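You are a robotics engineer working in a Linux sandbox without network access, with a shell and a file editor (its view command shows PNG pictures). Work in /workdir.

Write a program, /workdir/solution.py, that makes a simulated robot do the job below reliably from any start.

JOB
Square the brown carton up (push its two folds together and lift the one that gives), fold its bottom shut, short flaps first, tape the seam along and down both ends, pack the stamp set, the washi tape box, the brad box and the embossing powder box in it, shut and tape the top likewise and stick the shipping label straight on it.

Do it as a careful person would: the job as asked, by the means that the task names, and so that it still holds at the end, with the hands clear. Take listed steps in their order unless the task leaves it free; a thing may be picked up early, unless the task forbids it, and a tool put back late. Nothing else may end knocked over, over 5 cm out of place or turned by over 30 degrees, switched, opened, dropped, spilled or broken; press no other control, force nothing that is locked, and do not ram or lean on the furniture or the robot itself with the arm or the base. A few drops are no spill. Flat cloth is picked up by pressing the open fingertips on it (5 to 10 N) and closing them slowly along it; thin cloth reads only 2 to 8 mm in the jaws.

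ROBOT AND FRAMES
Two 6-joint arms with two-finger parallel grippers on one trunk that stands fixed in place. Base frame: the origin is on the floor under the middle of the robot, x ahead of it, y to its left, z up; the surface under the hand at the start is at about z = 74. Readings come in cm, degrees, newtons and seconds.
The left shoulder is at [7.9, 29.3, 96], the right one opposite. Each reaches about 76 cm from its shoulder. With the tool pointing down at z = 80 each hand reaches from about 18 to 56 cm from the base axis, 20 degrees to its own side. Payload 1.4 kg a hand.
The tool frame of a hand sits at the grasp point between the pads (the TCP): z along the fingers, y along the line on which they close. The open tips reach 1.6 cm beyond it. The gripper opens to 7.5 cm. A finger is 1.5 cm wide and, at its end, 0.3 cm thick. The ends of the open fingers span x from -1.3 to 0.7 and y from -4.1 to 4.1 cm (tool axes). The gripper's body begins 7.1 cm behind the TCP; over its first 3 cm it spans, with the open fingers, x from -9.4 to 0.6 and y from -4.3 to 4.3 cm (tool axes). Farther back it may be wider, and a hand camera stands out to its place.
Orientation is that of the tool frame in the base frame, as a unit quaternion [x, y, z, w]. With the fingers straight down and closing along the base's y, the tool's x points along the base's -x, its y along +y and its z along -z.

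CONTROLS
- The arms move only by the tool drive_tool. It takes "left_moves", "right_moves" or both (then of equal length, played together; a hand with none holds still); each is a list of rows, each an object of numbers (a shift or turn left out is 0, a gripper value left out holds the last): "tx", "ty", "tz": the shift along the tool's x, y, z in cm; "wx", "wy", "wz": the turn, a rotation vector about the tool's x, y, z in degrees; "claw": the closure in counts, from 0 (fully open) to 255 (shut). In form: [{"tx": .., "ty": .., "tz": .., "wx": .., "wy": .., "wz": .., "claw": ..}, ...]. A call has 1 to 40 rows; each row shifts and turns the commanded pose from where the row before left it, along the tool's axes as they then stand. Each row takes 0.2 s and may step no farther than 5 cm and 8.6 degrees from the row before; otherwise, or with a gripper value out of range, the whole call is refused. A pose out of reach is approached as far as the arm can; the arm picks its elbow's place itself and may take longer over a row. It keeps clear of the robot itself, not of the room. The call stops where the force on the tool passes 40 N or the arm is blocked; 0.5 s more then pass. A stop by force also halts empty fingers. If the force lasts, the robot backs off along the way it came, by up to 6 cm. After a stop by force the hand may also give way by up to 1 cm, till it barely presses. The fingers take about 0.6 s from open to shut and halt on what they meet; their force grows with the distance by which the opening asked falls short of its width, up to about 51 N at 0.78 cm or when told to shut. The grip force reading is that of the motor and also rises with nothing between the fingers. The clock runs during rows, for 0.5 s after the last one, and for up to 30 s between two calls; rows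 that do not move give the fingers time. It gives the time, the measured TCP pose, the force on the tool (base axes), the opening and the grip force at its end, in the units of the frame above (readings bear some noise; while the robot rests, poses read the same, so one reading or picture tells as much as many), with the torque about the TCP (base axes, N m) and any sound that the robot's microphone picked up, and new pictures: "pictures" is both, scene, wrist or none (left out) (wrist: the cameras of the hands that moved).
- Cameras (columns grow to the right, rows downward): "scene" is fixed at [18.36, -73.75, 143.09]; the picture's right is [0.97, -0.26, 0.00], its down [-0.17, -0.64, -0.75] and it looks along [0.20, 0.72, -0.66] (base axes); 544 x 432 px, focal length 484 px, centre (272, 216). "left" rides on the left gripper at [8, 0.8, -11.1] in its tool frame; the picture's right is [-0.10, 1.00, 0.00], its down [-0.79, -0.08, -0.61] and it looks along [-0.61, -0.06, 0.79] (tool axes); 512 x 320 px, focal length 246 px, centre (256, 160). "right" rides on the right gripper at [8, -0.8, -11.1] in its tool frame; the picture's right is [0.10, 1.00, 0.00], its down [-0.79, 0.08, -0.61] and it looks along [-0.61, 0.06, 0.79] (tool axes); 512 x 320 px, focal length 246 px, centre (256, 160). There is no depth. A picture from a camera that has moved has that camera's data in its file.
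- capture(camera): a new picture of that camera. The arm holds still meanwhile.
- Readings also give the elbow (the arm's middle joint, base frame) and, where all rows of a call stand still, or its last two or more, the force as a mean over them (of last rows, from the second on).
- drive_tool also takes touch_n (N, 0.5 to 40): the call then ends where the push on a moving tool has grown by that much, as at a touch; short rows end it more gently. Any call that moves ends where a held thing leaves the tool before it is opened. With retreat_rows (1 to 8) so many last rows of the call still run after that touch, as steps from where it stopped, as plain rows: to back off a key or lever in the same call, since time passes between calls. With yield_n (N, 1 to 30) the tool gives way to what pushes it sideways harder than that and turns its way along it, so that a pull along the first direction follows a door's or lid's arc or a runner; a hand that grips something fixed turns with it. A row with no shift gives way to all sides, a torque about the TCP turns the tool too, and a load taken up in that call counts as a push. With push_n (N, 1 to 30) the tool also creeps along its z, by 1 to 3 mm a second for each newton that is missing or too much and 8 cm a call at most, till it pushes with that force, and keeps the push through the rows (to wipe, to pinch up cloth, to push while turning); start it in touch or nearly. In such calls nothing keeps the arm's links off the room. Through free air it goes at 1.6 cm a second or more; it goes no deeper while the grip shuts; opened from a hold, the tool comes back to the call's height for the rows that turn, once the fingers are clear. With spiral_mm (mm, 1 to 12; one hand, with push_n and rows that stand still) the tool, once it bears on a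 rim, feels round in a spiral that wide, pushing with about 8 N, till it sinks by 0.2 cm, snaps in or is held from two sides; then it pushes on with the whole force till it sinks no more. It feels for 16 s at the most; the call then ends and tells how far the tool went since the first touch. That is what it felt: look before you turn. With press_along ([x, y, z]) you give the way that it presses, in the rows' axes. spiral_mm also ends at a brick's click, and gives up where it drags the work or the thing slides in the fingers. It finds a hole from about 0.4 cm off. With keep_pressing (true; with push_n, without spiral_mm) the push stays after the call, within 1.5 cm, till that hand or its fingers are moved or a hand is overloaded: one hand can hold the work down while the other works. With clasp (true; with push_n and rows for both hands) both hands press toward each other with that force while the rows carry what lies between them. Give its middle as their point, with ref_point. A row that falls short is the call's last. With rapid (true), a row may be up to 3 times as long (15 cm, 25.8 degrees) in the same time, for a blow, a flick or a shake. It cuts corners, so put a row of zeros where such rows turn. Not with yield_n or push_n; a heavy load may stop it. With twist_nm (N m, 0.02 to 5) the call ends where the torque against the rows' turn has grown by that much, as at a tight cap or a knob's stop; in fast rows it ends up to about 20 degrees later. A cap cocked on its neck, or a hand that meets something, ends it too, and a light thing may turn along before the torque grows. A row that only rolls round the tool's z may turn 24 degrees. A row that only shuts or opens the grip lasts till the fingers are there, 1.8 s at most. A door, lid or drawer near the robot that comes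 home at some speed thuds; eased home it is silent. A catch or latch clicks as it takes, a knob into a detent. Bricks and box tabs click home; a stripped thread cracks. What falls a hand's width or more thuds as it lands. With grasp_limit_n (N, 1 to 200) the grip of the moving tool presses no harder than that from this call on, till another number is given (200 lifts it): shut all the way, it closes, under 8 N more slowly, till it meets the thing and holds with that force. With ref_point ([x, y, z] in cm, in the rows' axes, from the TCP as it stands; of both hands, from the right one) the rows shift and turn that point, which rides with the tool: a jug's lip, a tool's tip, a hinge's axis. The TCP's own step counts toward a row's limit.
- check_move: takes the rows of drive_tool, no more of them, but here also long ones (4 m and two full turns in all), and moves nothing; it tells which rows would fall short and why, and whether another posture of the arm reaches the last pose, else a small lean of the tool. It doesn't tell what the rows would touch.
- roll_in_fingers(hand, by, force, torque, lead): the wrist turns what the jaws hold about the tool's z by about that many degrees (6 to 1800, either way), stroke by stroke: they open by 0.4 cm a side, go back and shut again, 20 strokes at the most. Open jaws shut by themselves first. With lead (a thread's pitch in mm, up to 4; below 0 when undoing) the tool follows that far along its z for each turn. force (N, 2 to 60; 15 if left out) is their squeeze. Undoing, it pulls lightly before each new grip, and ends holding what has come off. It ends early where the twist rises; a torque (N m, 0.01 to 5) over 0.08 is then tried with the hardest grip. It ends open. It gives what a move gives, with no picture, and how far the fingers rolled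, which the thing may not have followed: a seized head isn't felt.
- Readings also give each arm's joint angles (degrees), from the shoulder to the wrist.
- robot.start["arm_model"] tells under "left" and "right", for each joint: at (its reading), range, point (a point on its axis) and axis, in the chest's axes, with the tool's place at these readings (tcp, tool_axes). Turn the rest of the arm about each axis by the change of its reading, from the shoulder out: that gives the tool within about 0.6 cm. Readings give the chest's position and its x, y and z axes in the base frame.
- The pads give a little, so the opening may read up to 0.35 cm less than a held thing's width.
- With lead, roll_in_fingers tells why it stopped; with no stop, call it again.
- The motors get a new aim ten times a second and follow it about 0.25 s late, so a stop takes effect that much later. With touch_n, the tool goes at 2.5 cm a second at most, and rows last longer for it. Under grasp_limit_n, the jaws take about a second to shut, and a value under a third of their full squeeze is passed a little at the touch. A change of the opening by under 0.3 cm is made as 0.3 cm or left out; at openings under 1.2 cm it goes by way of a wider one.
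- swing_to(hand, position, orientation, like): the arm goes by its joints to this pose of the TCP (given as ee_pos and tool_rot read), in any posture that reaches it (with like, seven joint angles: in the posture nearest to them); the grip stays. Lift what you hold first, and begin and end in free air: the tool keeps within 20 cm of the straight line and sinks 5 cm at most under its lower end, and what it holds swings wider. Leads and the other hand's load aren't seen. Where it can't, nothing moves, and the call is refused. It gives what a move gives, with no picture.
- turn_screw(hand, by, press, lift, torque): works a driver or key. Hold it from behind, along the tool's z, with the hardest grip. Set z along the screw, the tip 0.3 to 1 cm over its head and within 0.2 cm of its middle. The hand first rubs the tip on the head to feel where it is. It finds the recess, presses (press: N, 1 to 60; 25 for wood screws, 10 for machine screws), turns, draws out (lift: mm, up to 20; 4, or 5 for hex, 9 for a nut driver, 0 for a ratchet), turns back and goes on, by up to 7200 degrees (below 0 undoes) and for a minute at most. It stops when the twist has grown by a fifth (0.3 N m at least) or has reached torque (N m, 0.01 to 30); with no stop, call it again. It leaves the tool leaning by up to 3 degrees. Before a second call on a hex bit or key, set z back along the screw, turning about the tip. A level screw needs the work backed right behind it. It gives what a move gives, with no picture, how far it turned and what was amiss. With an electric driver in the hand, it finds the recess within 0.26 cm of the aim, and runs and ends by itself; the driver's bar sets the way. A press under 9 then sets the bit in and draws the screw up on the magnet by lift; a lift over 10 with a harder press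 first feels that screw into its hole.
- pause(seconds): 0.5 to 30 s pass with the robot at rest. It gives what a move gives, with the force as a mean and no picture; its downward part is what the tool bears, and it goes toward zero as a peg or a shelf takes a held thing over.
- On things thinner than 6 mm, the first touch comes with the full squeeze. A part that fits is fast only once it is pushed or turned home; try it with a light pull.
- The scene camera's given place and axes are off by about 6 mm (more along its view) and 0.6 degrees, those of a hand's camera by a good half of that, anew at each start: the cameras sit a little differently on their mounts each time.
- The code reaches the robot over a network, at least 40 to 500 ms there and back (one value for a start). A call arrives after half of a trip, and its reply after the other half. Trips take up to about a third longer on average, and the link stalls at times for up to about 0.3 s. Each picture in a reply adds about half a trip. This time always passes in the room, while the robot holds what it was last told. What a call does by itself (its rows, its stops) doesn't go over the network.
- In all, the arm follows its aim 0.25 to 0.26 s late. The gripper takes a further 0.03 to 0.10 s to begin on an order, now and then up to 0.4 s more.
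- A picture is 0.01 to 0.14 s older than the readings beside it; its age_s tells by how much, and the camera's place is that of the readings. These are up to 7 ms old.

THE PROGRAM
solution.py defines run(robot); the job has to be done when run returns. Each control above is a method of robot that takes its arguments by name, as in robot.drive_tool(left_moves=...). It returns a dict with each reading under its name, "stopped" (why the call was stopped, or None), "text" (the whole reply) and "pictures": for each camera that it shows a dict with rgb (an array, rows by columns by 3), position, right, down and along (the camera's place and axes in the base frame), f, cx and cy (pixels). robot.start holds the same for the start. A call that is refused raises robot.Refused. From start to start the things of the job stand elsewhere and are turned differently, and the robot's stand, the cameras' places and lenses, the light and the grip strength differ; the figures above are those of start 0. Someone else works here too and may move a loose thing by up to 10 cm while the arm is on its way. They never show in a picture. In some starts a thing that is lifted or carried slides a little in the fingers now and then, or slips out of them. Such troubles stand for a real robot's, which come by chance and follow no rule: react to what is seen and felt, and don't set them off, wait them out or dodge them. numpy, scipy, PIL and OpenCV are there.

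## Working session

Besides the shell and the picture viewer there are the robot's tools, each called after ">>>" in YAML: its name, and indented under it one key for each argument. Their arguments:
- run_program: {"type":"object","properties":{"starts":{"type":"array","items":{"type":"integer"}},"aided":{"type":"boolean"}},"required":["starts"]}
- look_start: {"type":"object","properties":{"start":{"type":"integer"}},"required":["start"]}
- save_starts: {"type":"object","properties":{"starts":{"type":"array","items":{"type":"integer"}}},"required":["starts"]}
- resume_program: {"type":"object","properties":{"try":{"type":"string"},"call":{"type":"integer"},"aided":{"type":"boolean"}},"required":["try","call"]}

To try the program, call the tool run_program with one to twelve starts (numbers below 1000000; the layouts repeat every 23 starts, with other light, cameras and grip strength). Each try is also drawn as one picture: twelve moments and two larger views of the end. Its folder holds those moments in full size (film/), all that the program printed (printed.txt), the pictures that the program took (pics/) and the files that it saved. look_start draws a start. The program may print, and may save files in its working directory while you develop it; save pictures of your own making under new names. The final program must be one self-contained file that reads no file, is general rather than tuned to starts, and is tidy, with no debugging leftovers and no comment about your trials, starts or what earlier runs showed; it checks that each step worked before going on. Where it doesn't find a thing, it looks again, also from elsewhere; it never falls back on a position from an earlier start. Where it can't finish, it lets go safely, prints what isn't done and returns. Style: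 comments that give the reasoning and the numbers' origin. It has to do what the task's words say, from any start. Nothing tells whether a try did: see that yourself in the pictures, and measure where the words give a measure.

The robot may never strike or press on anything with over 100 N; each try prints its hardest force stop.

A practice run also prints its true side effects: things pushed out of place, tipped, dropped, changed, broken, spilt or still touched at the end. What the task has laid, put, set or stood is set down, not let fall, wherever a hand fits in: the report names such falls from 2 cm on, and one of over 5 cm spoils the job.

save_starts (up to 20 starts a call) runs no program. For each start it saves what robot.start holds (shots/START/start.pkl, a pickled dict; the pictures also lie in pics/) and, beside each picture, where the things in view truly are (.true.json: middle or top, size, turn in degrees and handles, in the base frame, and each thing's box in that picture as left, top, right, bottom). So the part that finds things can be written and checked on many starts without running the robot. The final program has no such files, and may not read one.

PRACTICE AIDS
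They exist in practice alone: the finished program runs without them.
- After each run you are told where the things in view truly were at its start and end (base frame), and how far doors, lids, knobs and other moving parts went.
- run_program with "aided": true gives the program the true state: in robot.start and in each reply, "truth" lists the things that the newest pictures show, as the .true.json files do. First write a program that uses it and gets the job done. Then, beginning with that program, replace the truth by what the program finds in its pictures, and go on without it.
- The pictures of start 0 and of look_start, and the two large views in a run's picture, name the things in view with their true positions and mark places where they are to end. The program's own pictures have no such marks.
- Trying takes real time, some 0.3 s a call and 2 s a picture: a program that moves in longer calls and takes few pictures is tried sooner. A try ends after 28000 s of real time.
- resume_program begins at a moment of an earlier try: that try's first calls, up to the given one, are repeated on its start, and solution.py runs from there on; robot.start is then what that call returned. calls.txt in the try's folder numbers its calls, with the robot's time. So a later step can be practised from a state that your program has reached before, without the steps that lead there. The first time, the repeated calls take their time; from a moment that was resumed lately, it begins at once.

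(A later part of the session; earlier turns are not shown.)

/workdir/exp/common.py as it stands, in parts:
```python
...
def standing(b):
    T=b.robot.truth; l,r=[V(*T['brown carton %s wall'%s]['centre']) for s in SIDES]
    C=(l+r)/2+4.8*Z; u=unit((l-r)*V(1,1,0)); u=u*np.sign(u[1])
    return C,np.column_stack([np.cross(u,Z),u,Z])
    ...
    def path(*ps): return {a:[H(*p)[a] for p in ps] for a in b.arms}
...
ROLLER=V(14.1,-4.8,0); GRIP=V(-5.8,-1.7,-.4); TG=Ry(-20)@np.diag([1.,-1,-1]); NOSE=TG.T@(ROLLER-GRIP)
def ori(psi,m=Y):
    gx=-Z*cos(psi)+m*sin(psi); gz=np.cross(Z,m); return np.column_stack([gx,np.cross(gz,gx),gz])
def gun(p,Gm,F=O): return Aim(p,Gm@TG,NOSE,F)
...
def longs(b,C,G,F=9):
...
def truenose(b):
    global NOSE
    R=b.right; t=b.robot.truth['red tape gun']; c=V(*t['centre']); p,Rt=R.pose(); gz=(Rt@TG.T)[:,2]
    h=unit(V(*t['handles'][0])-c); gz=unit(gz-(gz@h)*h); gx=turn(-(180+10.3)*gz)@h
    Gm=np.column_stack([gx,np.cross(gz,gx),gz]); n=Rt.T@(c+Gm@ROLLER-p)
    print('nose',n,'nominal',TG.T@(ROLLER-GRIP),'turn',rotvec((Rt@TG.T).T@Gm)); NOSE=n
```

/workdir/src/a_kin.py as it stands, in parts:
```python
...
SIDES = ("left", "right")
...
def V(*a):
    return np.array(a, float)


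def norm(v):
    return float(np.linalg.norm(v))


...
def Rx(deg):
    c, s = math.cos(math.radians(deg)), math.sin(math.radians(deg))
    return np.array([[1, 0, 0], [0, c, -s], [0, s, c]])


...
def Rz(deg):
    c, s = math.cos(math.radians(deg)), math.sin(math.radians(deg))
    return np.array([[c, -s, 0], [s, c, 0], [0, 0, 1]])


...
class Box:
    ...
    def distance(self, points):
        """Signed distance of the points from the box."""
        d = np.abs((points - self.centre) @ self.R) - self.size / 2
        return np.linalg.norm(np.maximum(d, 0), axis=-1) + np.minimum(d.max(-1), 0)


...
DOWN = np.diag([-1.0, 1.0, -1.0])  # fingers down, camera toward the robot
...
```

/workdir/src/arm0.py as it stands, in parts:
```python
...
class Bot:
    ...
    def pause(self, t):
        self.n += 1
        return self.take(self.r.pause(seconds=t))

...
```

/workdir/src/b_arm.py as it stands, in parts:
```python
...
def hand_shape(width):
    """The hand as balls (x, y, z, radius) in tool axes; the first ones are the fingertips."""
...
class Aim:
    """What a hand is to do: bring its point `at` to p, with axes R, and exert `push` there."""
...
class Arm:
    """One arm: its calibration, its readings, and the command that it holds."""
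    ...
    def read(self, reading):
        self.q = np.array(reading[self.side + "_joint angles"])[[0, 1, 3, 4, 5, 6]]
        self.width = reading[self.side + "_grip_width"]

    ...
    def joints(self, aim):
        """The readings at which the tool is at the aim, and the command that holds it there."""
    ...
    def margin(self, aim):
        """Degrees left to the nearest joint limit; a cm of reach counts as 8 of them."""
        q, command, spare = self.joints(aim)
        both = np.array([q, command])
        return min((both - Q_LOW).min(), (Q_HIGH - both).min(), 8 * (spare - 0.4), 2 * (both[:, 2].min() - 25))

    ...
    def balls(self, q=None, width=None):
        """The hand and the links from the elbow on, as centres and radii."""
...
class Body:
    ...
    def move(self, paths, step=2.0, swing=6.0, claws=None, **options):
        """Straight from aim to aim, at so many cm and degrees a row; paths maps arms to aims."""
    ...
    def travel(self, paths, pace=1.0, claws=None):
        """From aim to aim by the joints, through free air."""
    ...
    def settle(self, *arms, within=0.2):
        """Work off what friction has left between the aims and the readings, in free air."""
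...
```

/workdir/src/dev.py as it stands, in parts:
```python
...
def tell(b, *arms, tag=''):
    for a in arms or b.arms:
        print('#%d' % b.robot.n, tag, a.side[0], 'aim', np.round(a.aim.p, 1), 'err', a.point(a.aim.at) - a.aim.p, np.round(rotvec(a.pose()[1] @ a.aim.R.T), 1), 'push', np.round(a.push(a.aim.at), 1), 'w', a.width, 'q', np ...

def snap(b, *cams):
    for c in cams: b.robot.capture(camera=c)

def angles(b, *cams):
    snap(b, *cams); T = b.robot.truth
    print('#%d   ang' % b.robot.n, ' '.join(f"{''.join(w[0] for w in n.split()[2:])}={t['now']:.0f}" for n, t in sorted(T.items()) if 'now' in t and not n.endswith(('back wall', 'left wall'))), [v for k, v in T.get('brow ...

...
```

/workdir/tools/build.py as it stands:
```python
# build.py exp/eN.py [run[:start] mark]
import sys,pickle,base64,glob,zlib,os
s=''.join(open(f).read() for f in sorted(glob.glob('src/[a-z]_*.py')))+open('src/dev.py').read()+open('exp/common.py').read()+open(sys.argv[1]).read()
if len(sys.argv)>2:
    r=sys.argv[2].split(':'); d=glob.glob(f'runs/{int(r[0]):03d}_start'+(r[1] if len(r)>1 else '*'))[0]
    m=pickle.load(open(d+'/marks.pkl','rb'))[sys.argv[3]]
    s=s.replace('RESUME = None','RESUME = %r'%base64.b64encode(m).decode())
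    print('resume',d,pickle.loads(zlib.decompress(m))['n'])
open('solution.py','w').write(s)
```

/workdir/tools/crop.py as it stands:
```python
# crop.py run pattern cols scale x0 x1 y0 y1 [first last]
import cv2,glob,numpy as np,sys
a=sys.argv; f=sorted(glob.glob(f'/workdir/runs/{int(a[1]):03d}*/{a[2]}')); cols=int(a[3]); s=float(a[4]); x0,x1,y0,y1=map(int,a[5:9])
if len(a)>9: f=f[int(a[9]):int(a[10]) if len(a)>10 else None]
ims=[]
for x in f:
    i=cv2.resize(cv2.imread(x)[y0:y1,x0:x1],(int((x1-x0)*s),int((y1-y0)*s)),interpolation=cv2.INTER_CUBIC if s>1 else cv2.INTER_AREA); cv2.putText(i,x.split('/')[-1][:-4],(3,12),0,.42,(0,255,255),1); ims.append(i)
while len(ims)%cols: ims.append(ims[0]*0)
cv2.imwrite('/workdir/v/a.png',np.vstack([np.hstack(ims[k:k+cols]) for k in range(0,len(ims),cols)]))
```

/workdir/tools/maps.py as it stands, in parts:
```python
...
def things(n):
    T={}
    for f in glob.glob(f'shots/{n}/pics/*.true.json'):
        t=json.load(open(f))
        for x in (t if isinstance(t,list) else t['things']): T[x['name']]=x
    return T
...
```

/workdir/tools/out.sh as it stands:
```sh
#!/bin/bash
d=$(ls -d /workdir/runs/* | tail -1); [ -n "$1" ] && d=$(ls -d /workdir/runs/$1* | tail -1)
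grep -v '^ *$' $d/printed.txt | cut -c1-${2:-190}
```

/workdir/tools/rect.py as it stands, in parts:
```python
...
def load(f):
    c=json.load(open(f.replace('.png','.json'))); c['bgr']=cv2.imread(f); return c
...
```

>>> resume_program:
  try: "050_start13"
  call: 170
  aided: true

```text
start 13: the program ran to its end; ended at 294 s after 18 calls; force stops 0; side effects: tape gun is still touched; picture: runs/052_start13/film.png
truly, at the start (base frame, cm): brown carton middle [36.8, -6.3, 74.2], turned -91.0 degrees; stamp set middle [31.6, 10.8, 75.5], turned -42.0 degrees; brown carton inside top [32.6, -6.2, 81.3], turned -91.0 degrees; washi tape box middle [28.4, 20.3, 75.9], turned 1.0 degrees; brad box middle [46.5, 8.0, 75.2], turned 86.0 degrees; embossing powder box middle [46.3, 18.0, 75.7], turned 12.0 degrees; shipping label middle [56.2, 17.2, 81.5], turned -87.0 degrees; brown carton left bottom flap middle [28.9, -3.1, 74.8], turned to 0.0 degrees (shut 90.0, open 0.0); brown carton front bottom flap middle [28.4, -6.1, 74.2], turned to 0.0 degrees (shut 90.0, open 0.0); brown carton back bottom flap middle [28.1, -20.1, 75.1], turned to 0.0 degrees (shut 90.0, open 0.0); brown carton left wall middle [36.9, -3.3, 74.8], turned to 2.0 degrees (shut 90.0, open 0.0); brown carton right bottom flap middle [28.4, -23.1, 74.4], turned to -0.0 degrees (shut 90.0, open 0.0); brown carton back wall middle [36.5, -20.3, 75.1], turned to 178.0 degrees (shut 90.0, open 0.0); brown carton right wall middle [36.4, -23.3, 74.4], turned to 2.0 degrees (shut 90.0, open 0.0); brown carton left top flap middle [44.9, -3.5, 74.8], turned to 0.0 degrees (shut 90.0, open 0.0); brown carton front top flap middle [45.2, -6.5, 74.2], turned to 0.0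 degrees (shut 90.0, open 0.0)
truly, at the end (base frame, cm): brown carton middle [28.6, -13.7, 85.9], turned -88.0 degrees; stamp set middle [31.6, 10.8, 75.5], turned -42.0 degrees; brown carton inside top [35.8, -13.4, 90.1], turned -88.0 degrees; washi tape box middle [28.4, 20.3, 75.9], turned 1.0 degrees; brad box middle [46.5, 8.0, 75.2], turned 86.0 degrees; embossing powder box middle [46.3, 18.0, 75.7], turned 12.0 degrees; shipping label middle [56.2, 17.2, 81.5], turned -87.0 degrees; red tape gun middle [35.1, 7.8, 100.0], turned -87.0 degrees; label feeder middle [58.8, 17.3, 77.7], turned -87.0 degrees; brown carton left wall middle [35.4, -3.6, 85.9], turned to 87.2 degrees (shut 90.0, open 0.0); brown carton front bottom flap middle [32.2, -13.6, 90.7], turned to 90.5 degrees (shut 90.0, open 0.0); brown carton back bottom flap middle [39.4, -13.9, 90.8], turned to 88.8 degrees (shut 90.0, open 0.0); brown carton left top flap middle [35.4, -3.6, 77.9], turned to 1.2 degrees (shut 90.0, open 0.0); brown carton back wall middle [43.0, -13.8, 85.9], turned to 92.8 degrees (shut 90.0, open 0.0); brown carton right bottom flap middle [36.2, -20.4, 89.8], turned to 98.6 degrees (shut 90.0, open 0.0); brown carton front top flap middle [28.6, -13.7, 77.5], turned to -0.0 degrees (shut 90.0, open 0.0)
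truly, parts that move: brown carton left bottom flap turns from 90 (shut) to 0 (open) degrees: 0 at the start, 0 to 99.8 on the way, 99.7 at the end; brown carton front bottom flap turns from 90 (shut) to 0 (open) degrees: 0 at the start, 0 to 90.6 on the way, 90.5 at the end; brown carton back bottom flap turns from 90 (shut) to 0 (open) degrees: 0 at the start, 0 to 88.8 on the way, 88.8 at the end; brown carton left wall turns from 90 (shut) to 0 (open) degrees: 2 at the start, 2 to 87.2 on the way, 87.2 at the end; brown carton right bottom flap turns from 90 (shut) to 0 (open) degrees: -0 at the start, -0 to 98.6 on the way, 98.6 at the end; brown carton back wall turns from 90 (shut) to 0 (open) degrees: 178 at the start, 92.8 to 178 on the way, 92.8 at the end; brown carton right wall turns from 90 (shut) to 0 (open) degrees: 2 at the start, 2 to 87.2 on the way, 87.2 at the end; brown carton left top flap turns from 90 (shut) to 0 (open) degrees: 0 at the start, 0 to 1.2 on the way, 1.2 at the end
0.37 2.51] [ 0.1 -2.8  0.2] push [ 1.7 -2.1 -7.5] w 2.18 q [ 69  34  69  46 163  10]
#184   ang bbf=89 btf=1 fbf=90 ftf=-0 lbf=100 ltf=1 rbf=99 rtf=-0 rw=87 [[28.7, -13.7, 85.9], -88.0, 90]
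   >>#185 ['right hand out of reach, approached as far as the arm can: row 15 (row 15: the arm would meet the other arm; short by 0.3 cm and 0.0 degrees)']
Traceback (most recent call last):
  File "solution.py", line 426, in run
    main(b)
    ~~~~^^^
  File "solution.py", line 587, in main
    b.move({R:P(w+4,-6.3,-35)},step=.5,swing=3); tell(b,R); angles(b,'left')
    ~~~~~~^^^^^^^^^^^^^^^^^^^^^^^^^^^^^^^^^^^^^
  File "solution.py", line 317, in move
    self.send(commands, claws, **options)
    ~~~~~~~~~^^^^^^^^^^^^^^^^^^^^^^^^^^^^
  File "solution.py", line 280, in send
    self.play(poses, claws, **options)
    ~~~~~~~~~^^^^^^^^^^^^^^^^^^^^^^^^^
  File "solution.py", line 301, in play
    raise Stopped(reply["stopped"] or "a pose is out of reach")
<run_path>.Stopped: a pose is out of reach
```

```bash
cd /workdir && tools/out.sh 52 150 | head -8 && python tools/crop.py 52 'pics/*left.png' 5 1.5 120 330 30 250
```

```text
ls: cannot access '/workdir/runs/52*': No such file or directory
grep: /printed.txt: No such file or directory
```

View /workdir/v/a.png

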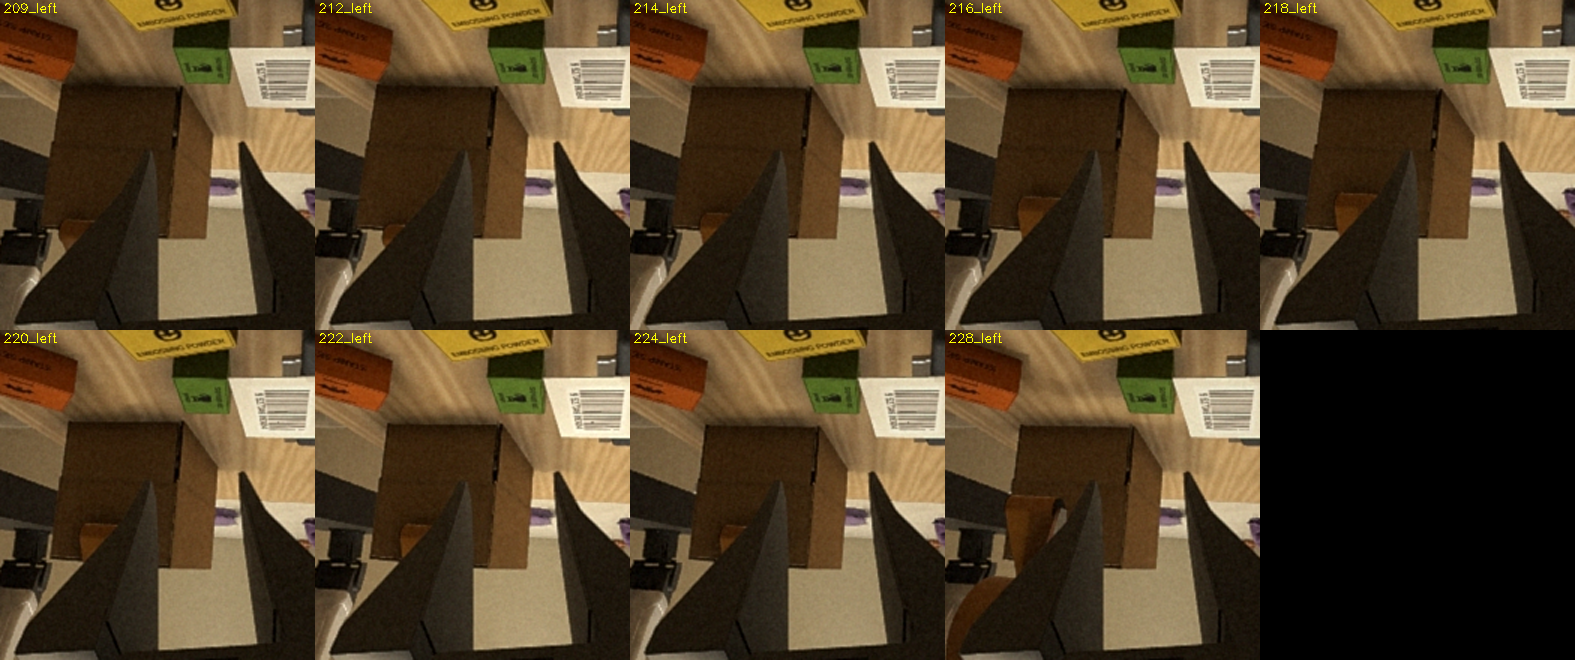

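```bash
cd /workdir && tools/out.sh 052 150 | head -18
```

```text
nose [18.38  3.86  7.  ] nominal [18.84  3.1   6.43] turn [ 0.2  -1.07  0.19]
#171  r aim [35.1  0.3 90.9] err [-0.08  0.54 -0.24] [0.7 0.6 0.8] push [ 0.1 -0.6 -1.4] w 2.18 q [ 68  38  48  64 158  16]
#172   ang bbf=89 btf=0 fbf=90 ftf=2 lbf=100 ltf=1 rbf=99 rtf=-0 rw=87 [[28.2, -10.8, 85.9], -88.0, 90]
#173  r aim [35.1 -0.2 89.7] err [ 0.05  1.02 -0.21] [1.4 0.2 0.9] push [ 0.3 -1.  -2. ] w 2.18 q [ 70  44  43  66 160  14]
#174   ang bbf=89 btf=0 fbf=90 ftf=2 lbf=100 ltf=1 rbf=99 rtf=-0 rw=87 [[28.2, -11.1, 85.9], -88.0, 90]
#175  r aim [35.1 -0.6 88.7] err [-0.06  0.9  -1.  ] [0.5 0.6 0.7] push [ 0.1 -0.7 -1.1] w 2.18 q [ 69  42  50  61 160  15]
#176   ang bbf=89 btf=0 fbf=90 ftf=2 lbf=100 ltf=1 rbf=99 rtf=-0 rw=87 [[28.2, -11.6, 85.9], -87.0, 90]
   >>#177 ['heard: snap']
#177  r aim [35.1 -1.1 87.7] err [ 0.06  1.02 -0.35] [1.2 0.2 0.7] push [ 0.3 -0.9 -1.8] w 2.18 q [ 69  39  56  57 160  14]
#178   ang bbf=89 btf=0 fbf=90 ftf=1 lbf=100 ltf=1 rbf=99 rtf=-0 rw=87 [[28.2, -11.8, 85.9], -87.0, 90]
#179  r aim [35.1 -1.5 86.7] err [0.19 0.78 0.52] [ 0.9 -0.6  0.9] push [ 0.7 -1.5 -3.9] w 2.18 q [ 69  37  61  53 161  12]
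#180   ang bbf=89 btf=1 fbf=90 ftf=0 lbf=100 ltf=1 rbf=99 rtf=-0 rw=87 [[28.5, -12.6, 85.9], -86.0, 90]
   >>#181 ['heard: rip, snap']
#181  r aim [35.1 -2.  85.7] err [0.37 0.46 1.49] [ 0.2 -1.6  0.6] push [ 1.3 -1.7 -5.7] w 2.18 q [ 69  35  65  50 162  11]
#182   ang bbf=89 btf=1 fbf=90 ftf=0 lbf=100 ltf=1 rbf=99 rtf=-0 rw=87 [[28.6, -13.2, 85.9], -87.0, 90]
   >>#183 ['heard: rip, snap']
#183  r aim [35.2 -2.4 84.7] err [0.63 0.37 2.51] [ 0.1 -2.8  0.2] push [ 1.7 -2.1 -7.5] w 2.18 q [ 69  34  69  46 163  10]
#184   ang bbf=89 btf=1 fbf=90 ftf=-0 lbf=100 ltf=1 rbf=99 rtf=-0 rw=87 [[28.7, -13.7, 85.9], -88.0, 90]
```

```bash
cd /workdir && cat > exp/e17.py <<'E'
def main(b):
    L,R=b.arms
    C,G=standing(b); m=G[:,1]; truenose(b)
    def P(y,z,psi,F=O): return gun(C+G@V(0,y,z),ori(psi,m),F)
    w=10.35+1.2
    b.move({R:[P(w-1.2,1.55,-28,m-4*Z),P(w-.45,1.2,-31,-3*Z),P(w-.4,.2,-35,-Z)]},step=.5); tell(b,R); angles(b,'left')
    b.move({R:P(w-5,-.5,-52,-Z)},step=.5,swing=2); tell(b,R); angles(b,'left')
    b.move({R:P(w-7,-3,-57,-Z)},step=.5,swing=2); tell(b,R); angles(b,'left')
    b.move({R:P(w-9,-6,-60,-Z)},step=.5,swing=2); tell(b,R); angles(b,'left')
    b.move({R:P(w-4,-6,-45)},step=.5,swing=3); tell(b,R); angles(b,'left')
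    b.move({R:[P(w-4,4,-15),P(-18,6,10)]}); angles(b,'scene')
    b.travel({L:Aim(V(37,8,90),Rx(-48)@Rz(-90)@DOWN)},claws={L:7.5}); snap(b,'left')
E
python tools/build.py exp/e17.py 50 end && python tools/dry.py 13 | grep  '!!' | head
```

```text
resume runs/050_start13 170
```

>>> resume_program:
  try: "050_start13"
  call: 170
  aided: true

```text
start 13: the program ran to its end; ended at 297 s after 14 calls; force stops 0; side effects: tape gun is still touched; picture: runs/053_start13/film.png
truly, at the start (base frame, cm): brown carton middle [36.8, -6.3, 74.2], turned -91.0 degrees; stamp set middle [31.6, 10.8, 75.5], turned -42.0 degrees; brown carton inside top [32.6, -6.2, 81.3], turned -91.0 degrees; washi tape box middle [28.4, 20.3, 75.9], turned 1.0 degrees; brad box middle [46.5, 8.0, 75.2], turned 86.0 degrees; embossing powder box middle [46.3, 18.0, 75.7], turned 12.0 degrees; shipping label middle [56.2, 17.2, 81.5], turned -87.0 degrees; brown carton left bottom flap middle [28.9, -3.1, 74.8], turned to 0.0 degrees (shut 90.0, open 0.0); brown carton front bottom flap middle [28.4, -6.1, 74.2], turned to 0.0 degrees (shut 90.0, open 0.0); brown carton back bottom flap middle [28.1, -20.1, 75.1], turned to 0.0 degrees (shut 90.0, open 0.0); brown carton left wall middle [36.9, -3.3, 74.8], turned to 2.0 degrees (shut 90.0, open 0.0); brown carton right bottom flap middle [28.4, -23.1, 74.4], turned to -0.0 degrees (shut 90.0, open 0.0); brown carton back wall middle [36.5, -20.3, 75.1], turned to 178.0 degrees (shut 90.0, open 0.0); brown carton right wall middle [36.4, -23.3, 74.4], turned to 2.0 degrees (shut 90.0, open 0.0); brown carton left top flap middle [44.9, -3.5, 74.8], turned to 0.0 degrees (shut 90.0, open 0.0); brown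 carton front top flap middle [45.2, -6.5, 74.2], turned to 0.0 degrees (shut 90.0, open 0.0)
truly, at the end (base frame, cm): brown carton middle [28.2, -18.9, 85.9], turned -84.0 degrees; stamp set middle [31.6, 10.8, 75.5], turned -42.0 degrees; brown carton inside top [35.3, -18.2, 90.1], turned -84.0 degrees; washi tape box middle [28.4, 20.3, 75.9], turned 1.0 degrees; brad box middle [46.5, 8.0, 75.2], turned 86.0 degrees; red tape gun middle [36.8, -35.7, 109.5], turned 94.0 degrees; brown carton left wall middle [34.4, -8.3, 85.9], turned to 87.2 degrees (shut 90.0, open 0.0); brown carton left bottom flap middle [34.6, -11.9, 89.7], turned to 99.4 degrees (shut 90.0, open 0.0); brown carton left top flap middle [34.4, -8.4, 77.9], turned to 1.2 degrees (shut 90.0, open 0.0); brown carton right bottom flap middle [36.2, -25.1, 89.8], turned to 98.6 degrees (shut 90.0, open 0.0); brown carton back bottom flap middle [39.0, -18.4, 90.8], turned to 88.8 degrees (shut 90.0, open 0.0); brown carton front bottom flap middle [31.8, -18.5, 90.7], turned to 90.5 degrees (shut 90.0, open 0.0); brown carton back wall middle [42.6, -18.1, 85.9], turned to 92.8 degrees (shut 90.0, open 0.0); brown carton right wall middle [36.4, -28.6, 85.9], turned to 87.2 degrees (shut 90.0, open 0.0); brown carton back top flap middle [42.5, -18.1, 77.5], turned to 0.3 degrees (shut 90.0, open 0.0); brown carton front top flap middle [28.3, -18.9, 77.5], turned to 1.4 degrees (shut 90.0, open 0.0)
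truly, parts that move: brown carton left bottom flap turns from 90 (shut) to 0 (open) degrees: 0 at the start, 0 to 99.4 on the way, 99.4 at the end; brown carton front bottom flap turns from 90 (shut) to 0 (open) degrees: 0 at the start, 0 to 90.5 on the way, 90.5 at the end; brown carton back bottom flap turns from 90 (shut) to 0 (open) degrees: 0 at the start, 0 to 88.8 on the way, 88.8 at the end; brown carton left wall turns from 90 (shut) to 0 (open) degrees: 2 at the start, 2 to 87.2 on the way, 87.2 at the end; brown carton right bottom flap turns from 90 (shut) to 0 (open) degrees: -0 at the start, -0 to 98.6 on the way, 98.6 at the end; brown carton back wall turns from 90 (shut) to 0 (open) degrees: 178 at the start, 92.8 to 178 on the way, 92.8 at the end; brown carton right wall turns from 90 (shut) to 0 (open) degrees: 2 at the start, 2 to 87.2 on the way, 87.2 at the end; brown carton left top flap turns from 90 (shut) to 0 (open) degrees: 0 at the start, 0 to 1.2 on the way, 1.2 at the end
04 -0.92] [1.5 0.6 0.7] push [ 0.1 -0.9 -1. ] w 2.18 q [ 70  46  47  65 164   8]
#174   ang bbf=89 btf=0 fbf=90 ftf=2 lbf=100 ltf=1 rbf=99 rtf=-0 rw=87 [[28.1, -15.4, 85.9], -85.0, 90]
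#175  r aim [35.3 -6.3 87.7] err [ 0.05  1.22 -1.01] [2.  0.6 0.9] push [-0.  -1.2 -1.2] w 2.18 q [ 70  45  59  55 166   5]
#176   ang bbf=89 btf=0 fbf=90 ftf=2 lbf=100 ltf=1 rbf=99 rtf=-0 rw=87 [[28.2, -17.1, 85.9], -85.0, 90]
#177  r aim [35.4 -8.3 84.7] err [-0.07  1.31 -1.07] [2.1 0.7 1. ] push [ 0.9 -1.2 -1.1] w 2.18 q [ 70  44  71  44 166   2]
#178   ang bbf=89 btf=0 fbf=90 ftf=2 lbf=100 ltf=1 rbf=99 rtf=-0 rw=87 [[28.2, -18.9, 85.9], -84.0, 90]
#179  r aim [35.2 -3.3 84.7] err [0.23 0.44 0.26] [ 0.6 -0.7  0.1] push [-0.  -0.8 -1.3] w 2.18 q [ 69  39  66  49 163  11]
#180   ang bbf=89 btf=0 fbf=90 ftf=2 lbf=100 ltf=1 rbf=99 rtf=-0 rw=87 [[28.2, -18.9, 85.9], -84.0, 90]
   >>#181 ['heard: snap']
#182   ang bbf=89 btf=0 fbf=90 ftf=2 lbf=100 ltf=1 rbf=99 rtf=-0 rw=87 [[28.2, -18.9, 85.9], -84.0, 90]
```

```bash
cd /workdir && tools/out.sh 053 150 | head -8 && python tools/crop.py 53 'pics/*left.png' 6 1.25 120 330 30 250
```

```text
nose [18.38  3.86  7.  ] nominal [18.84  3.1   6.43] turn [ 0.2  -1.07  0.19]
#171  r aim [35.1  0.3 90.9] err [-0.08  0.45 -0.11] [0.5 0.4 0.9] push [ 0.2 -0.7 -2. ] w 2.18 q [ 68  38  48  64 158  15]
#172   ang bbf=89 btf=0 fbf=90 ftf=2 lbf=100 ltf=1 rbf=99 rtf=-0 rw=87 [[28.2, -10.8, 85.9], -88.0, 90]
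#173  r aim [35.2 -4.3 90.2] err [-0.04  1.04 -0.92] [1.5 0.6 0.7] push [ 0.1 -0.9 -1. ] w 2.18 q [ 70  46  47  65 164   8]
#174   ang bbf=89 btf=0 fbf=90 ftf=2 lbf=100 ltf=1 rbf=99 rtf=-0 rw=87 [[28.1, -15.4, 85.9], -85.0, 90]
#175  r aim [35.3 -6.3 87.7] err [ 0.05  1.22 -1.01] [2.  0.6 0.9] push [-0.  -1.2 -1.2] w 2.18 q [ 70  45  59  55 166   5]
#176   ang bbf=89 btf=0 fbf=90 ftf=2 lbf=100 ltf=1 rbf=99 rtf=-0 rw=87 [[28.2, -17.1, 85.9], -85.0, 90]
#177  r aim [35.4 -8.3 84.7] err [-0.07  1.31 -1.07] [2.1 0.7 1. ] push [ 0.9 -1.2 -1.1] w 2.18 q [ 70  44  71  44 166   2]
```

View /workdir/v/a.png

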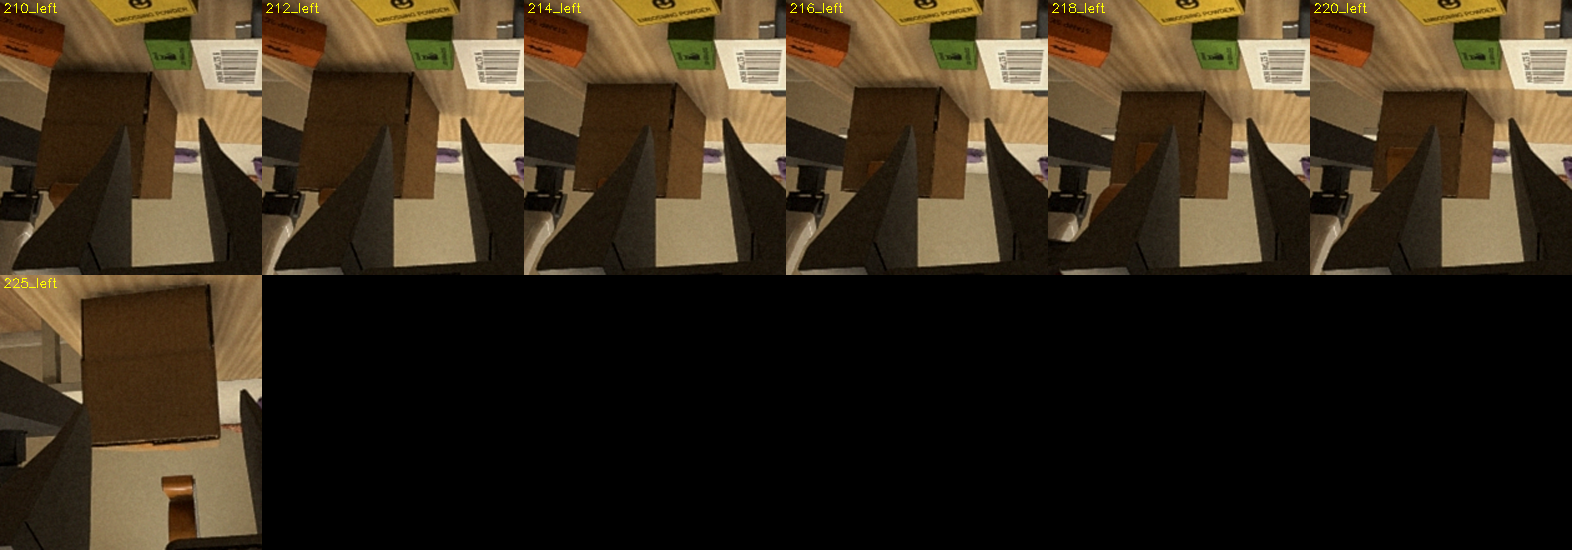

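```bash
cd /workdir
python - <<'E'
import sys; sys.path.insert(0,'tools')
from maps import things
import numpy as np
for n in range(23):
    T=things(n); g=lambda k:(np.round(T[k]['centre'][:2]).astype(int).tolist(),int(T[k]['yaw'])) if k in T else None
    it=[T[k]['centre'][:2] for k in ('stamp set','washi tape box','brad box','embossing powder box') if k in T]
    print(n,'carton',g('brown carton'),'gun',g('red tape gun'),'label',g('shipping label'),'items',np.round(it).astype(int).tolist())
E
```

```text
0 carton ([32, -8], -81) gun None label ([57, 13], -93) items [[30, 7], [30, 14], [51, 1], [44, 11]]
1 carton ([38, -20], -72) gun None label ([51, 6], -92) items [[32, 0], [27, 9], [43, 1], [34, 9]]
2 carton None gun ([37, -47], 10) label ([53, 12], -93) items [[29, 5], [23, 17], [42, 8], [50, -11]]
3 carton ([29, -9], -62) gun ([37, -42], 10) label ([52, 16], -87) items [[22, 11], [39, 11], [45, -3], [22, 20]]
4 carton ([48, -18], -93) gun None label ([71, 7], -84) items [[50, 0], [46, 9], [60, -3], [57, 10]]
5 carton ([42, -21], -90) gun ([47, -57], 10) label ([61, 1], -90) items [[41, -6], [37, 6], [60, -12], [52, 6]]
6 carton ([32, -4], -80) gun None label ([58, 22], -94) items [[54, 1], [30, 24], [45, 16], [31, 14]]
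7 carton None gun None label ([61, 6], -90) items [[35, 1], [35, 10], [50, 0], [45, 10]]
8 carton ([46, -22], -80) gun None label ([66, 2], -93) items [[48, -5], [41, 4], [57, -4], [53, 6]]
9 carton ([53, -17], -89) gun None label ([66, 8], -89) items [[37, -3], [42, 8], [51, 1], [53, 9]]
10 carton ([47, -5], -81) gun None label ([66, 17], -92) items [[41, 11], [36, 21], [51, 13], [56, 22]]
11 carton ([40, -18], -75) gun ([52, -52], 10) label ([62, 7], -95) items [[38, 6], [52, -1], [64, -12], [47, 8]]
12 carton None gun None label ([56, 7], -93) items [[26, 2], [37, 8], [34, -1], [46, 3]]
13 carton ([37, -6], -91) gun None label ([56, 17], -87) items [[32, 11], [28, 20], [46, 8], [46, 18]]
14 carton ([45, -21], -90) gun ([47, -57], 10) label ([61, 1], -90) items [[35, -3], [37, 5], [44, -2], [46, 5]]
15 carton ([48, -1], -90) gun ([52, -37], 10) label ([66, 21], -90) items [[44, 16], [36, 25], [67, 7], [46, 28]]
16 carton ([49, -15], -118) gun None label ([65, 7], -85) items [[40, 2], [37, 12], [53, 2], [52, 11]]
17 carton ([46, -12], -80) gun ([52, -47], 10) label ([70, 12], -87) items [[45, 7], [44, 16], [55, 5], [56, 14]]
18 carton ([46, -21], -88) gun ([47, -57], 10) label ([64, 2], -90) items [[46, -3], [36, 6], [62, -15], [35, -2]]
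19 carton None gun None label ([61, 6], -90) items [[41, 0], [35, 10], [52, 3], [59, -7]]
20 carton ([48, -7], -91) gun None label ([64, 16], -90) items [[43, 10], [38, 19], [55, 9], [54, 20]]
21 carton ([41, -6], -80) gun None label ([70, 17], -82) items [[38, 13], [37, 21], [51, 10], [54, 18]]
22 carton None gun None label ([66, 16], -90) items [[40, 12], [36, 20], [67, 4], [55, 14]]
```

```bash
cd /workdir && mkdir -p /tmp/s && cat > tools/lib.py <<'E'
import glob,pickle,os
_s=''.join(open(f).read() for f in sorted(glob.glob('/workdir/src/[a-z]_*.py')))+open('/workdir/src/dev.py').read()+open('/workdir/exp/common.py').read()
exec(_s)
def arms(cal=None):
    st=pickle.load(open('/workdir/shots/13/start.pkl','rb')); A=[Arm(s,st) for s in SIDES]
    if cal:
        for a in A: a.error=V(*cal[a.side])
    return A
E
cat > /tmp/s/h.py <<'E'
exec(open('/workdir/tools/lib.py').read())
L,R=arms(); R.load=(4.5,TG.T@(V(2.5,0,0)-GRIP))
def gunboxes(p,G):
    g=p-G@ROLLER
    return [Box(g+G@V(-9,-1.7,-.4),G,(12.6,2.4,3.2)),Box(g+G@V(3.8,.9,0),G,(10.6,7,5.6)),Box(g+G@V(3.8,.9,0),G,(7,10.6,5.6)),Box(g+G@V(12,-3,0),G,(6.5,6,5.6))]
w=11.55
path=[(-w,-5.5,20),(-w,0,20),(-6,1.55,10),(-2,1.55,0),(4,1.55,-10),(10,1.55,-30),(w,0,-42),(w,-2.5,-52),(w,-5.5,-55),(w+5,-5.5,-40)]
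rng=np.random.default_rng(0)
for zr in (90.7,84):
 for cx,cy in ((35,-17),(41,-22),(41,-12)):
  for yaw in (0,15,30):
    C=V(cx,cy,zr); G=Rz(yaw); A=[(C+G@V(0,y,z),ori(ps,G[:,1])) for y,z,ps in path]
    mr=[R.margin(gun(p,g)) for p,g in A]
    RB=[R.balls(R.joints(gun(p,g))[0],2.2) for p,g in A[2:]]; rc=np.vstack([x[0] for x in RB]); rr=np.concatenate([x[1] for x in RB])
    B=sum([gunboxes(p,g) for p,g in A[2:]],[]); top=Box(C+V(0,0,.35-10),G,(14.7,20.7,20))
    def score(x):
        y,az,el,ro=x
        Rt=G@Rz(az)@Rx(-el)@Rz(ro)@DOWN
        tips=hand_shape(0)[:8,:3]; at=tips[np.argmin((tips@Rt.T)[:,2])]
        a=Aim(C+G@V(5.8,y,.35),Rt,at,-8*Z); m=L.margin(a)
        if m<0: return m/4-3,m,0,0
        c,r=L.balls(L.joints(a)[0],0)
        cg=min((bx.distance(c)-r).min() for bx in B); ca=(np.linalg.norm(c[:,None]-rc[None],axis=2)-r[:,None]-rr[None]).min()
        ct=(top.distance(c)-r)[16:].min()
        return min(m/4,cg,ca-3,ct*3),m,cg,ca
    P=rng.uniform([-6,-70,0,-180],[9,70,80,180],(250,4)); S=[score(x)[0] for x in P]; x=P[np.argmax(S)]; s=max(S)
    for k in range(150):
        y=np.clip(x+rng.normal(size=4)*[1.5,6,6,12],[-6,-70,0,-180],[9,70,80,180]); t=score(y)[0]
        if t>s: x,s=y,t
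    print(zr,cx,cy,yaw,'R',np.round(min(mr)),np.argmin(mr),'L',np.round(x),np.round(score(x),1))
E
python /tmp/s/h.py
```

```text
90.7 35 -17 0 R 5.0 8 L [  4. -26.  49. -91.] [-3.  -0.1  0.   0. ]
90.7 35 -17 15 R 8.0 8 L [  9. -28.  69. -11.] [-1.3 23.8 -0.3  1.7]
90.7 35 -17 30 R 12.0 8 L [  9. -33.  79. -92.] [ 2.8 28.7  2.8  5.8]
90.7 41 -22 0 R 9.0 8 L [  4.  39.  29. 165.] [-3.1 -0.5  0.   0. ]
90.7 41 -22 15 R 16.0 8 L [  -0.  -28.   59. -116.] [-3.  -0.1  0.   0. ]
90.7 41 -22 30 R 23.0 8 L [  6. -51.  80. -16.] [ 3.  11.9  3.   6.6]
90.7 41 -12 0 R -24.0 9 L [-6. -2. 58. 66.] [-3.  -0.1  0.   0. ]
90.7 41 -12 15 R 12.0 8 L [ -2.   5.  80. 158.] [-3. -0.  0.  0.]
90.7 41 -12 30 R 20.0 8 L [  9. -40.  77.  -7.] [ 1.7 13.7  2.4  4.7]
84 35 -17 0 R 5.0 8 L [  4.  -2.  27. -54.] [-3.  -0.1  0.   0. ]
84 35 -17 15 R 8.0 8 L [  9. -35.  80. -51.] [-0.  10.5  1.2  3. ]
84 35 -17 30 R 12.0 8 L [ -0. -53.  80.  -1.] [ 2.9 12.7  2.9  7.2]
84 41 -22 0 R 9.0 8 L [ -4.  31.  59. 154.] [-3.1 -0.2  0.   0. ]
84 41 -22 15 R 16.0 8 L [  9. -30.  75. -69.] [-1.7 19.3 -0.8  1.3]
84 41 -22 30 R 23.0 8 L [  6. -50.  80. -22.] [ 3.  13.3  3.   7.2]
84 41 -12 0 R -24.0 8 L [-2.  5. 50. 66.] [-3.1 -0.3  0.   0. ]
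84 41 -12 15 R 12.0 8 L [   2.  -17.   11. -162.] [-3.  -0.2  0.   0. ]
84 41 -12 30 R 20.0 8 L [  9. -45.  76. -90.] [ 2.7 12.9  2.7  5.7]
```

```bash
cd /workdir
cat > exp/e17.py <<'E'
def main(b):
    L,R=b.arms
    C,G=standing(b)
    def H(i,z,al,o=0,d=0): return {a:Aim(C+G@V(-3,a.sign*(10-i),z),G@Rx(-a.sign*al)@DOWN,push=G@V(0,a.sign*o,-d)) for a in b.arms}
    def path(*ps): return {a:[H(*p)[a] for p in ps] for a in b.arms}
    def ang(t):
        snap(b,'scene'); T=b.robot.truth; print(t,[T['brown carton %s bottom flap'%s]['now'] for s in SIDES],end=' | ')
    b.travel(H(-3,5,30),claws={a:0 for a in b.arms}); b.settle(*b.arms)
    b.move(path((0,5,30),(2,4.5,25),(3.5,2.8,15),(4,.5,10)),step=1.5)
    for dw in (0,0,0,0,30,0,60,90):
        b.move(path((4,.5,10),(3.8,-2.8,4,1.5,2)),step=1); ang('max')
        for k in range(dw//30): b.robot.pause(seconds=30)
        b.move(path((4,.5,10),(3.8,3.5,12)),step=1.5); ang('dw %d rest'%dw); print()
    for k in range(2): b.robot.pause(seconds=30); ang('free')
E
python tools/build.py exp/e17.py 34 up && python tools/dry.py 13 | grep  '!!' | head
```

```text
resume runs/034_start13 47
```

>>> resume_program:
  try: "034_start13"
  call: 47
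  aided: true

```text
start 13: the program ran to its end; ended at 355 s after 46 calls; force stops 0; side effects: none; picture: runs/054_start13/film.png
truly, at the start (base frame, cm): brown carton middle [36.8, -6.3, 74.2], turned -91.0 degrees; stamp set middle [31.6, 10.8, 75.5], turned -42.0 degrees; brown carton inside top [32.6, -6.2, 81.3], turned -91.0 degrees; washi tape box middle [28.4, 20.3, 75.9], turned 1.0 degrees; brad box middle [46.5, 8.0, 75.2], turned 86.0 degrees; embossing powder box middle [46.3, 18.0, 75.7], turned 12.0 degrees; shipping label middle [56.2, 17.2, 81.5], turned -87.0 degrees; brown carton left bottom flap middle [28.9, -3.1, 74.8], turned to 0.0 degrees (shut 90.0, open 0.0); brown carton front bottom flap middle [28.4, -6.1, 74.2], turned to 0.0 degrees (shut 90.0, open 0.0); brown carton back bottom flap middle [28.1, -20.1, 75.1], turned to 0.0 degrees (shut 90.0, open 0.0); brown carton left wall middle [36.9, -3.3, 74.8], turned to 2.0 degrees (shut 90.0, open 0.0); brown carton right bottom flap middle [28.4, -23.1, 74.4], turned to -0.0 degrees (shut 90.0, open 0.0); brown carton back wall middle [36.5, -20.3, 75.1], turned to 178.0 degrees (shut 90.0, open 0.0); brown carton right wall middle [36.4, -23.3, 74.4], turned to 2.0 degrees (shut 90.0, open 0.0); brown carton left top flap middle [44.9, -3.5, 74.8], turned to 0.0 degrees (shut 90.0, open 0.0); brown carton front top flap middle [45.2, -6.5, 74.2], turned to 0.0 degrees (shut 90.0, open 0.0)
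truly, at the end (base frame, cm): brown carton middle [28.4, -10.9, 85.9], turned -91.0 degrees; stamp set middle [31.6, 10.8, 75.5], turned -42.0 degrees; brown carton inside top [35.5, -11.0, 90.1], turned -91.0 degrees; washi tape box middle [28.4, 20.3, 75.9], turned 1.0 degrees; brad box middle [46.5, 8.0, 75.2], turned 86.0 degrees; embossing powder box middle [46.3, 18.0, 75.7], turned 12.0 degrees; shipping label middle [56.2, 17.2, 81.5], turned -87.0 degrees; brown carton left bottom flap middle [35.5, -4.5, 91.4], turned to 73.0 degrees (shut 90.0, open 0.0); brown carton right bottom flap middle [35.6, -18.0, 91.3], turned to 74.8 degrees (shut 90.0, open 0.0); brown carton front bottom flap middle [28.3, -10.9, 94.3], turned to -1.1 degrees (shut 90.0, open 0.0); brown carton left wall middle [35.7, -1.1, 85.9], turned to 87.2 degrees (shut 90.0, open 0.0); brown carton back bottom flap middle [42.8, -11.7, 94.3], turned to -1.2 degrees (shut 90.0, open 0.0); brown carton right wall middle [35.4, -21.5, 85.9], turned to 87.2 degrees (shut 90.0, open 0.0); brown carton back wall middle [42.7, -11.7, 85.9], turned to 92.8 degrees (shut 90.0, open 0.0); brown carton left top flap middle [35.7, -1.2, 77.9], turned to 1.1 degrees (shut 90.0, open 0.0); brown carton right top flap middle [35.4, -21.5, 77.9], turned to -0.0 degrees (shut 90.0, open 0.0)
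truly, parts that move: brown carton left bottom flap turns from 90 (shut) to 0 (open) degrees: 0 at the start, 0 to 121.6 on the way, 73 at the end; brown carton front bottom flap turns from 90 (shut) to 0 (open) degrees: 0 at the start, -1.4 to 0 on the way, -1.1 at the end; brown carton back bottom flap turns from 90 (shut) to 0 (open) degrees: 0 at the start, -1.5 to 0 on the way, -1.2 at the end; brown carton left wall turns from 90 (shut) to 0 (open) degrees: 2 at the start, 2 to 135 on the way, 87.2 at the end; brown carton right bottom flap turns from 90 (shut) to 0 (open) degrees: -0 at the start, -0 to 124.4 on the way, 74.8 at the end; brown carton back wall turns from 90 (shut) to 0 (open) degrees: 178 at the start, 45 to 178 on the way, 92.8 at the end; brown carton right wall turns from 90 (shut) to 0 (open) degrees: 2 at the start, 2 to 135 on the way, 87.2 at the end; brown carton left top flap turns from 90 (shut) to 0 (open) degrees: 0 at the start, 0 to 2.5 on the way, 1.1 at the end
max [109.9, 117.9] | dw 0 rest [57.2, 61.5] | 
max [111.3, 117.7] | dw 0 rest [60.8, 64.7] | 
max [114.8, 118.4] | dw 0 rest [63.9, 66.8] | 
max [116.2, 119.7] | dw 0 rest [66.0, 68.6] | 
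max [116.4, 119.1] | dw 30 rest [70.0, 72.9] | 
max [119.5, 120.4] | dw 0 rest [70.7, 72.9] | 
max [118.9, 119.8] | dw 60 rest [71.5, 74.1] | 
max [120.2, 121.8] | dw 90 rest [73.0, 74.8] | 
free [73.0, 74.8] | free [73.0, 74.8] |
```

```bash
cd /workdir
cat > exp/e17.py <<'E'
def main(b):
    L,R=b.arms; snap(b,'scene','left','right')
    C,G=standing(b)
    b.move({a:Aim(C+G@V(-3,a.sign*10,9),G@Rx(-a.sign*35)@DOWN) for a in b.arms})
    longs(b,C,G)
E
python tools/build.py exp/e17.py
```

```text
(no output)
```

>>> resume_program:
  try: "054_start13"
  call: 93
  aided: true

```text
start 13: the program ran to its end; ended at 383 s after 31 calls; force stops 0; side effects: order box front bottom is still touched; order box back bottom is still touched; picture: runs/055_start13/film.png
truly, at the start (base frame, cm): brown carton middle [36.8, -6.3, 74.2], turned -91.0 degrees; stamp set middle [31.6, 10.8, 75.5], turned -42.0 degrees; brown carton inside top [32.6, -6.2, 81.3], turned -91.0 degrees; washi tape box middle [28.4, 20.3, 75.9], turned 1.0 degrees; brad box middle [46.5, 8.0, 75.2], turned 86.0 degrees; embossing powder box middle [46.3, 18.0, 75.7], turned 12.0 degrees; shipping label middle [56.2, 17.2, 81.5], turned -87.0 degrees; brown carton left bottom flap middle [28.9, -3.1, 74.8], turned to 0.0 degrees (shut 90.0, open 0.0); brown carton front bottom flap middle [28.4, -6.1, 74.2], turned to 0.0 degrees (shut 90.0, open 0.0); brown carton back bottom flap middle [28.1, -20.1, 75.1], turned to 0.0 degrees (shut 90.0, open 0.0); brown carton left wall middle [36.9, -3.3, 74.8], turned to 2.0 degrees (shut 90.0, open 0.0); brown carton right bottom flap middle [28.4, -23.1, 74.4], turned to -0.0 degrees (shut 90.0, open 0.0); brown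 carton back wall middle [36.5, -20.3, 75.1], turned to 178.0 degrees (shut 90.0, open 0.0); brown carton right wall middle [36.4, -23.3, 74.4], turned to 2.0 degrees (shut 90.0, open 0.0); brown carton left top flap middle [44.9, -3.5, 74.8], turned to 0.0 degrees (shut 90.0, open 0.0); brown carton front top flap middle [45.2, -6.5, 74.2], turned to 0.0 degrees (shut 90.0, open 0.0)
truly, at the end (base frame, cm): brown carton middle [29.0, -11.1, 85.9], turned -90.0 degrees; stamp set middle [31.6, 10.8, 75.5], turned -42.0 degrees; brown carton inside top [36.2, -11.1, 90.1], turned -90.0 degrees; washi tape box middle [28.4, 20.3, 75.9], turned 1.0 degrees; embossing powder box middle [46.3, 18.0, 75.7], turned 12.0 degrees; shipping label middle [56.2, 17.2, 81.5], turned -87.0 degrees; brown carton front bottom flap middle [29.2, -11.1, 94.3], turned to 2.4 degrees (shut 90.0, open 0.0); brown carton back bottom flap middle [43.1, -11.5, 94.3], turned to 4.2 degrees (shut 90.0, open 0.0); brown carton right bottom flap middle [36.3, -18.1, 91.3], turned to 74.8 degrees (shut 90.0, open 0.0); brown carton left bottom flap middle [36.2, -4.5, 91.4], turned to 73.0 degrees (shut 90.0, open 0.0); brown carton back wall middle [43.4, -11.5, 85.9], turned to 91.7 degrees (shut 90.0, open 0.0); brown carton right wall middle [36.2, -21.5, 85.9], turned to 88.3 degrees (shut 90.0, open 0.0); brown carton left wall middle [36.3, -1.1, 85.9], turned to 88.3 degrees (shut 90.0, open 0.0); brown carton front top flap middle [29.0, -11.1, 77.5], turned to 0.2 degrees (shut 90.0, open 0.0); brown carton back top flap middle [43.3, -11.5, 77.5], turned to 1.0 degrees (shut 90.0, open 0.0); brown carton right top flap middle [36.1, -21.5, 77.9], turned to -0.0 degrees (shut 90.0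, open 0.0)
truly, parts that move: brown carton left bottom flap turns from 90 (shut) to 0 (open) degrees: 0 at the start, 0 to 121.6 on the way, 73 at the end; brown carton front bottom flap turns from 90 (shut) to 0 (open) degrees: 0 at the start, -1.4 to 11.5 on the way, 2.4 at the end; brown carton back bottom flap turns from 90 (shut) to 0 (open) degrees: 0 at the start, -1.5 to 11.5 on the way, 4.2 at the end; brown carton left wall turns from 90 (shut) to 0 (open) degrees: 2 at the start, 2 to 89.9 on the way, 88.3 at the end; brown carton right bottom flap turns from 90 (shut) to 0 (open) degrees: -0 at the start, -0 to 124.4 on the way, 74.8 at the end; brown carton back wall turns from 90 (shut) to 0 (open) degrees: 178 at the start, 90.1 to 178 on the way, 91.7 at the end; brown carton right wall turns from 90 (shut) to 0 (open) degrees: 2 at the start, 2 to 89.9 on the way, 88.3 at the end; brown carton left top flap turns from 90 (shut) to 0 (open) degrees: 0 at the start, 0 to 1.4 on the way, 1.1 at the end
ltf=1 rbf=75 rtf=-0 rw=90 [[29.1, -11.1, 85.9], -91.0, 90]
T 10.6 [11.3  6.2 12.1  5.8] #27   ang bbf=12 btf=2 fbf=12 ftf=-1 lbf=75 ltf=1 rbf=75 rtf=-0 rw=90 [[29.1, -11.1, 85.9], -91.0, 90]
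   >>#28 ['stopped in row 1 (left hand): the arm was blocked; the commanded pose is now the measured one']
^^^^^^
  File "solution.py", line 554, in longs
    b.move({a:H(a,min(90,th+10),5.8 if th<35 else 5.3,T,N=.7*cos(th)) for a in b.arms},step=.7)
    ~~~~~~^^^^^^^^^^^^^^^^^^^^^^^^^^^^^^^^^^^^^^^^^^^^^^^^^^^^^^^^^^^^^^^^^^^^^^^^^^^^^^^^^^^^^
  File "solution.py", line 317, in move
    self.send(commands, claws, **options)
    ~~~~~~~~~^^^^^^^^^^^^^^^^^^^^^^^^^^^^
  File "solution.py", line 280, in send
    self.play(poses, claws, **options)
    ~~~~~~~~~^^^^^^^^^^^^^^^^^^^^^^^^^
  File "solution.py", line 301, in play
    raise Stopped(reply["stopped"] or "a pose is out of reach")
<run_path>.Stopped: stopped in row 1 (left hand): the arm was blocked; the commanded pose is now the measured one
```

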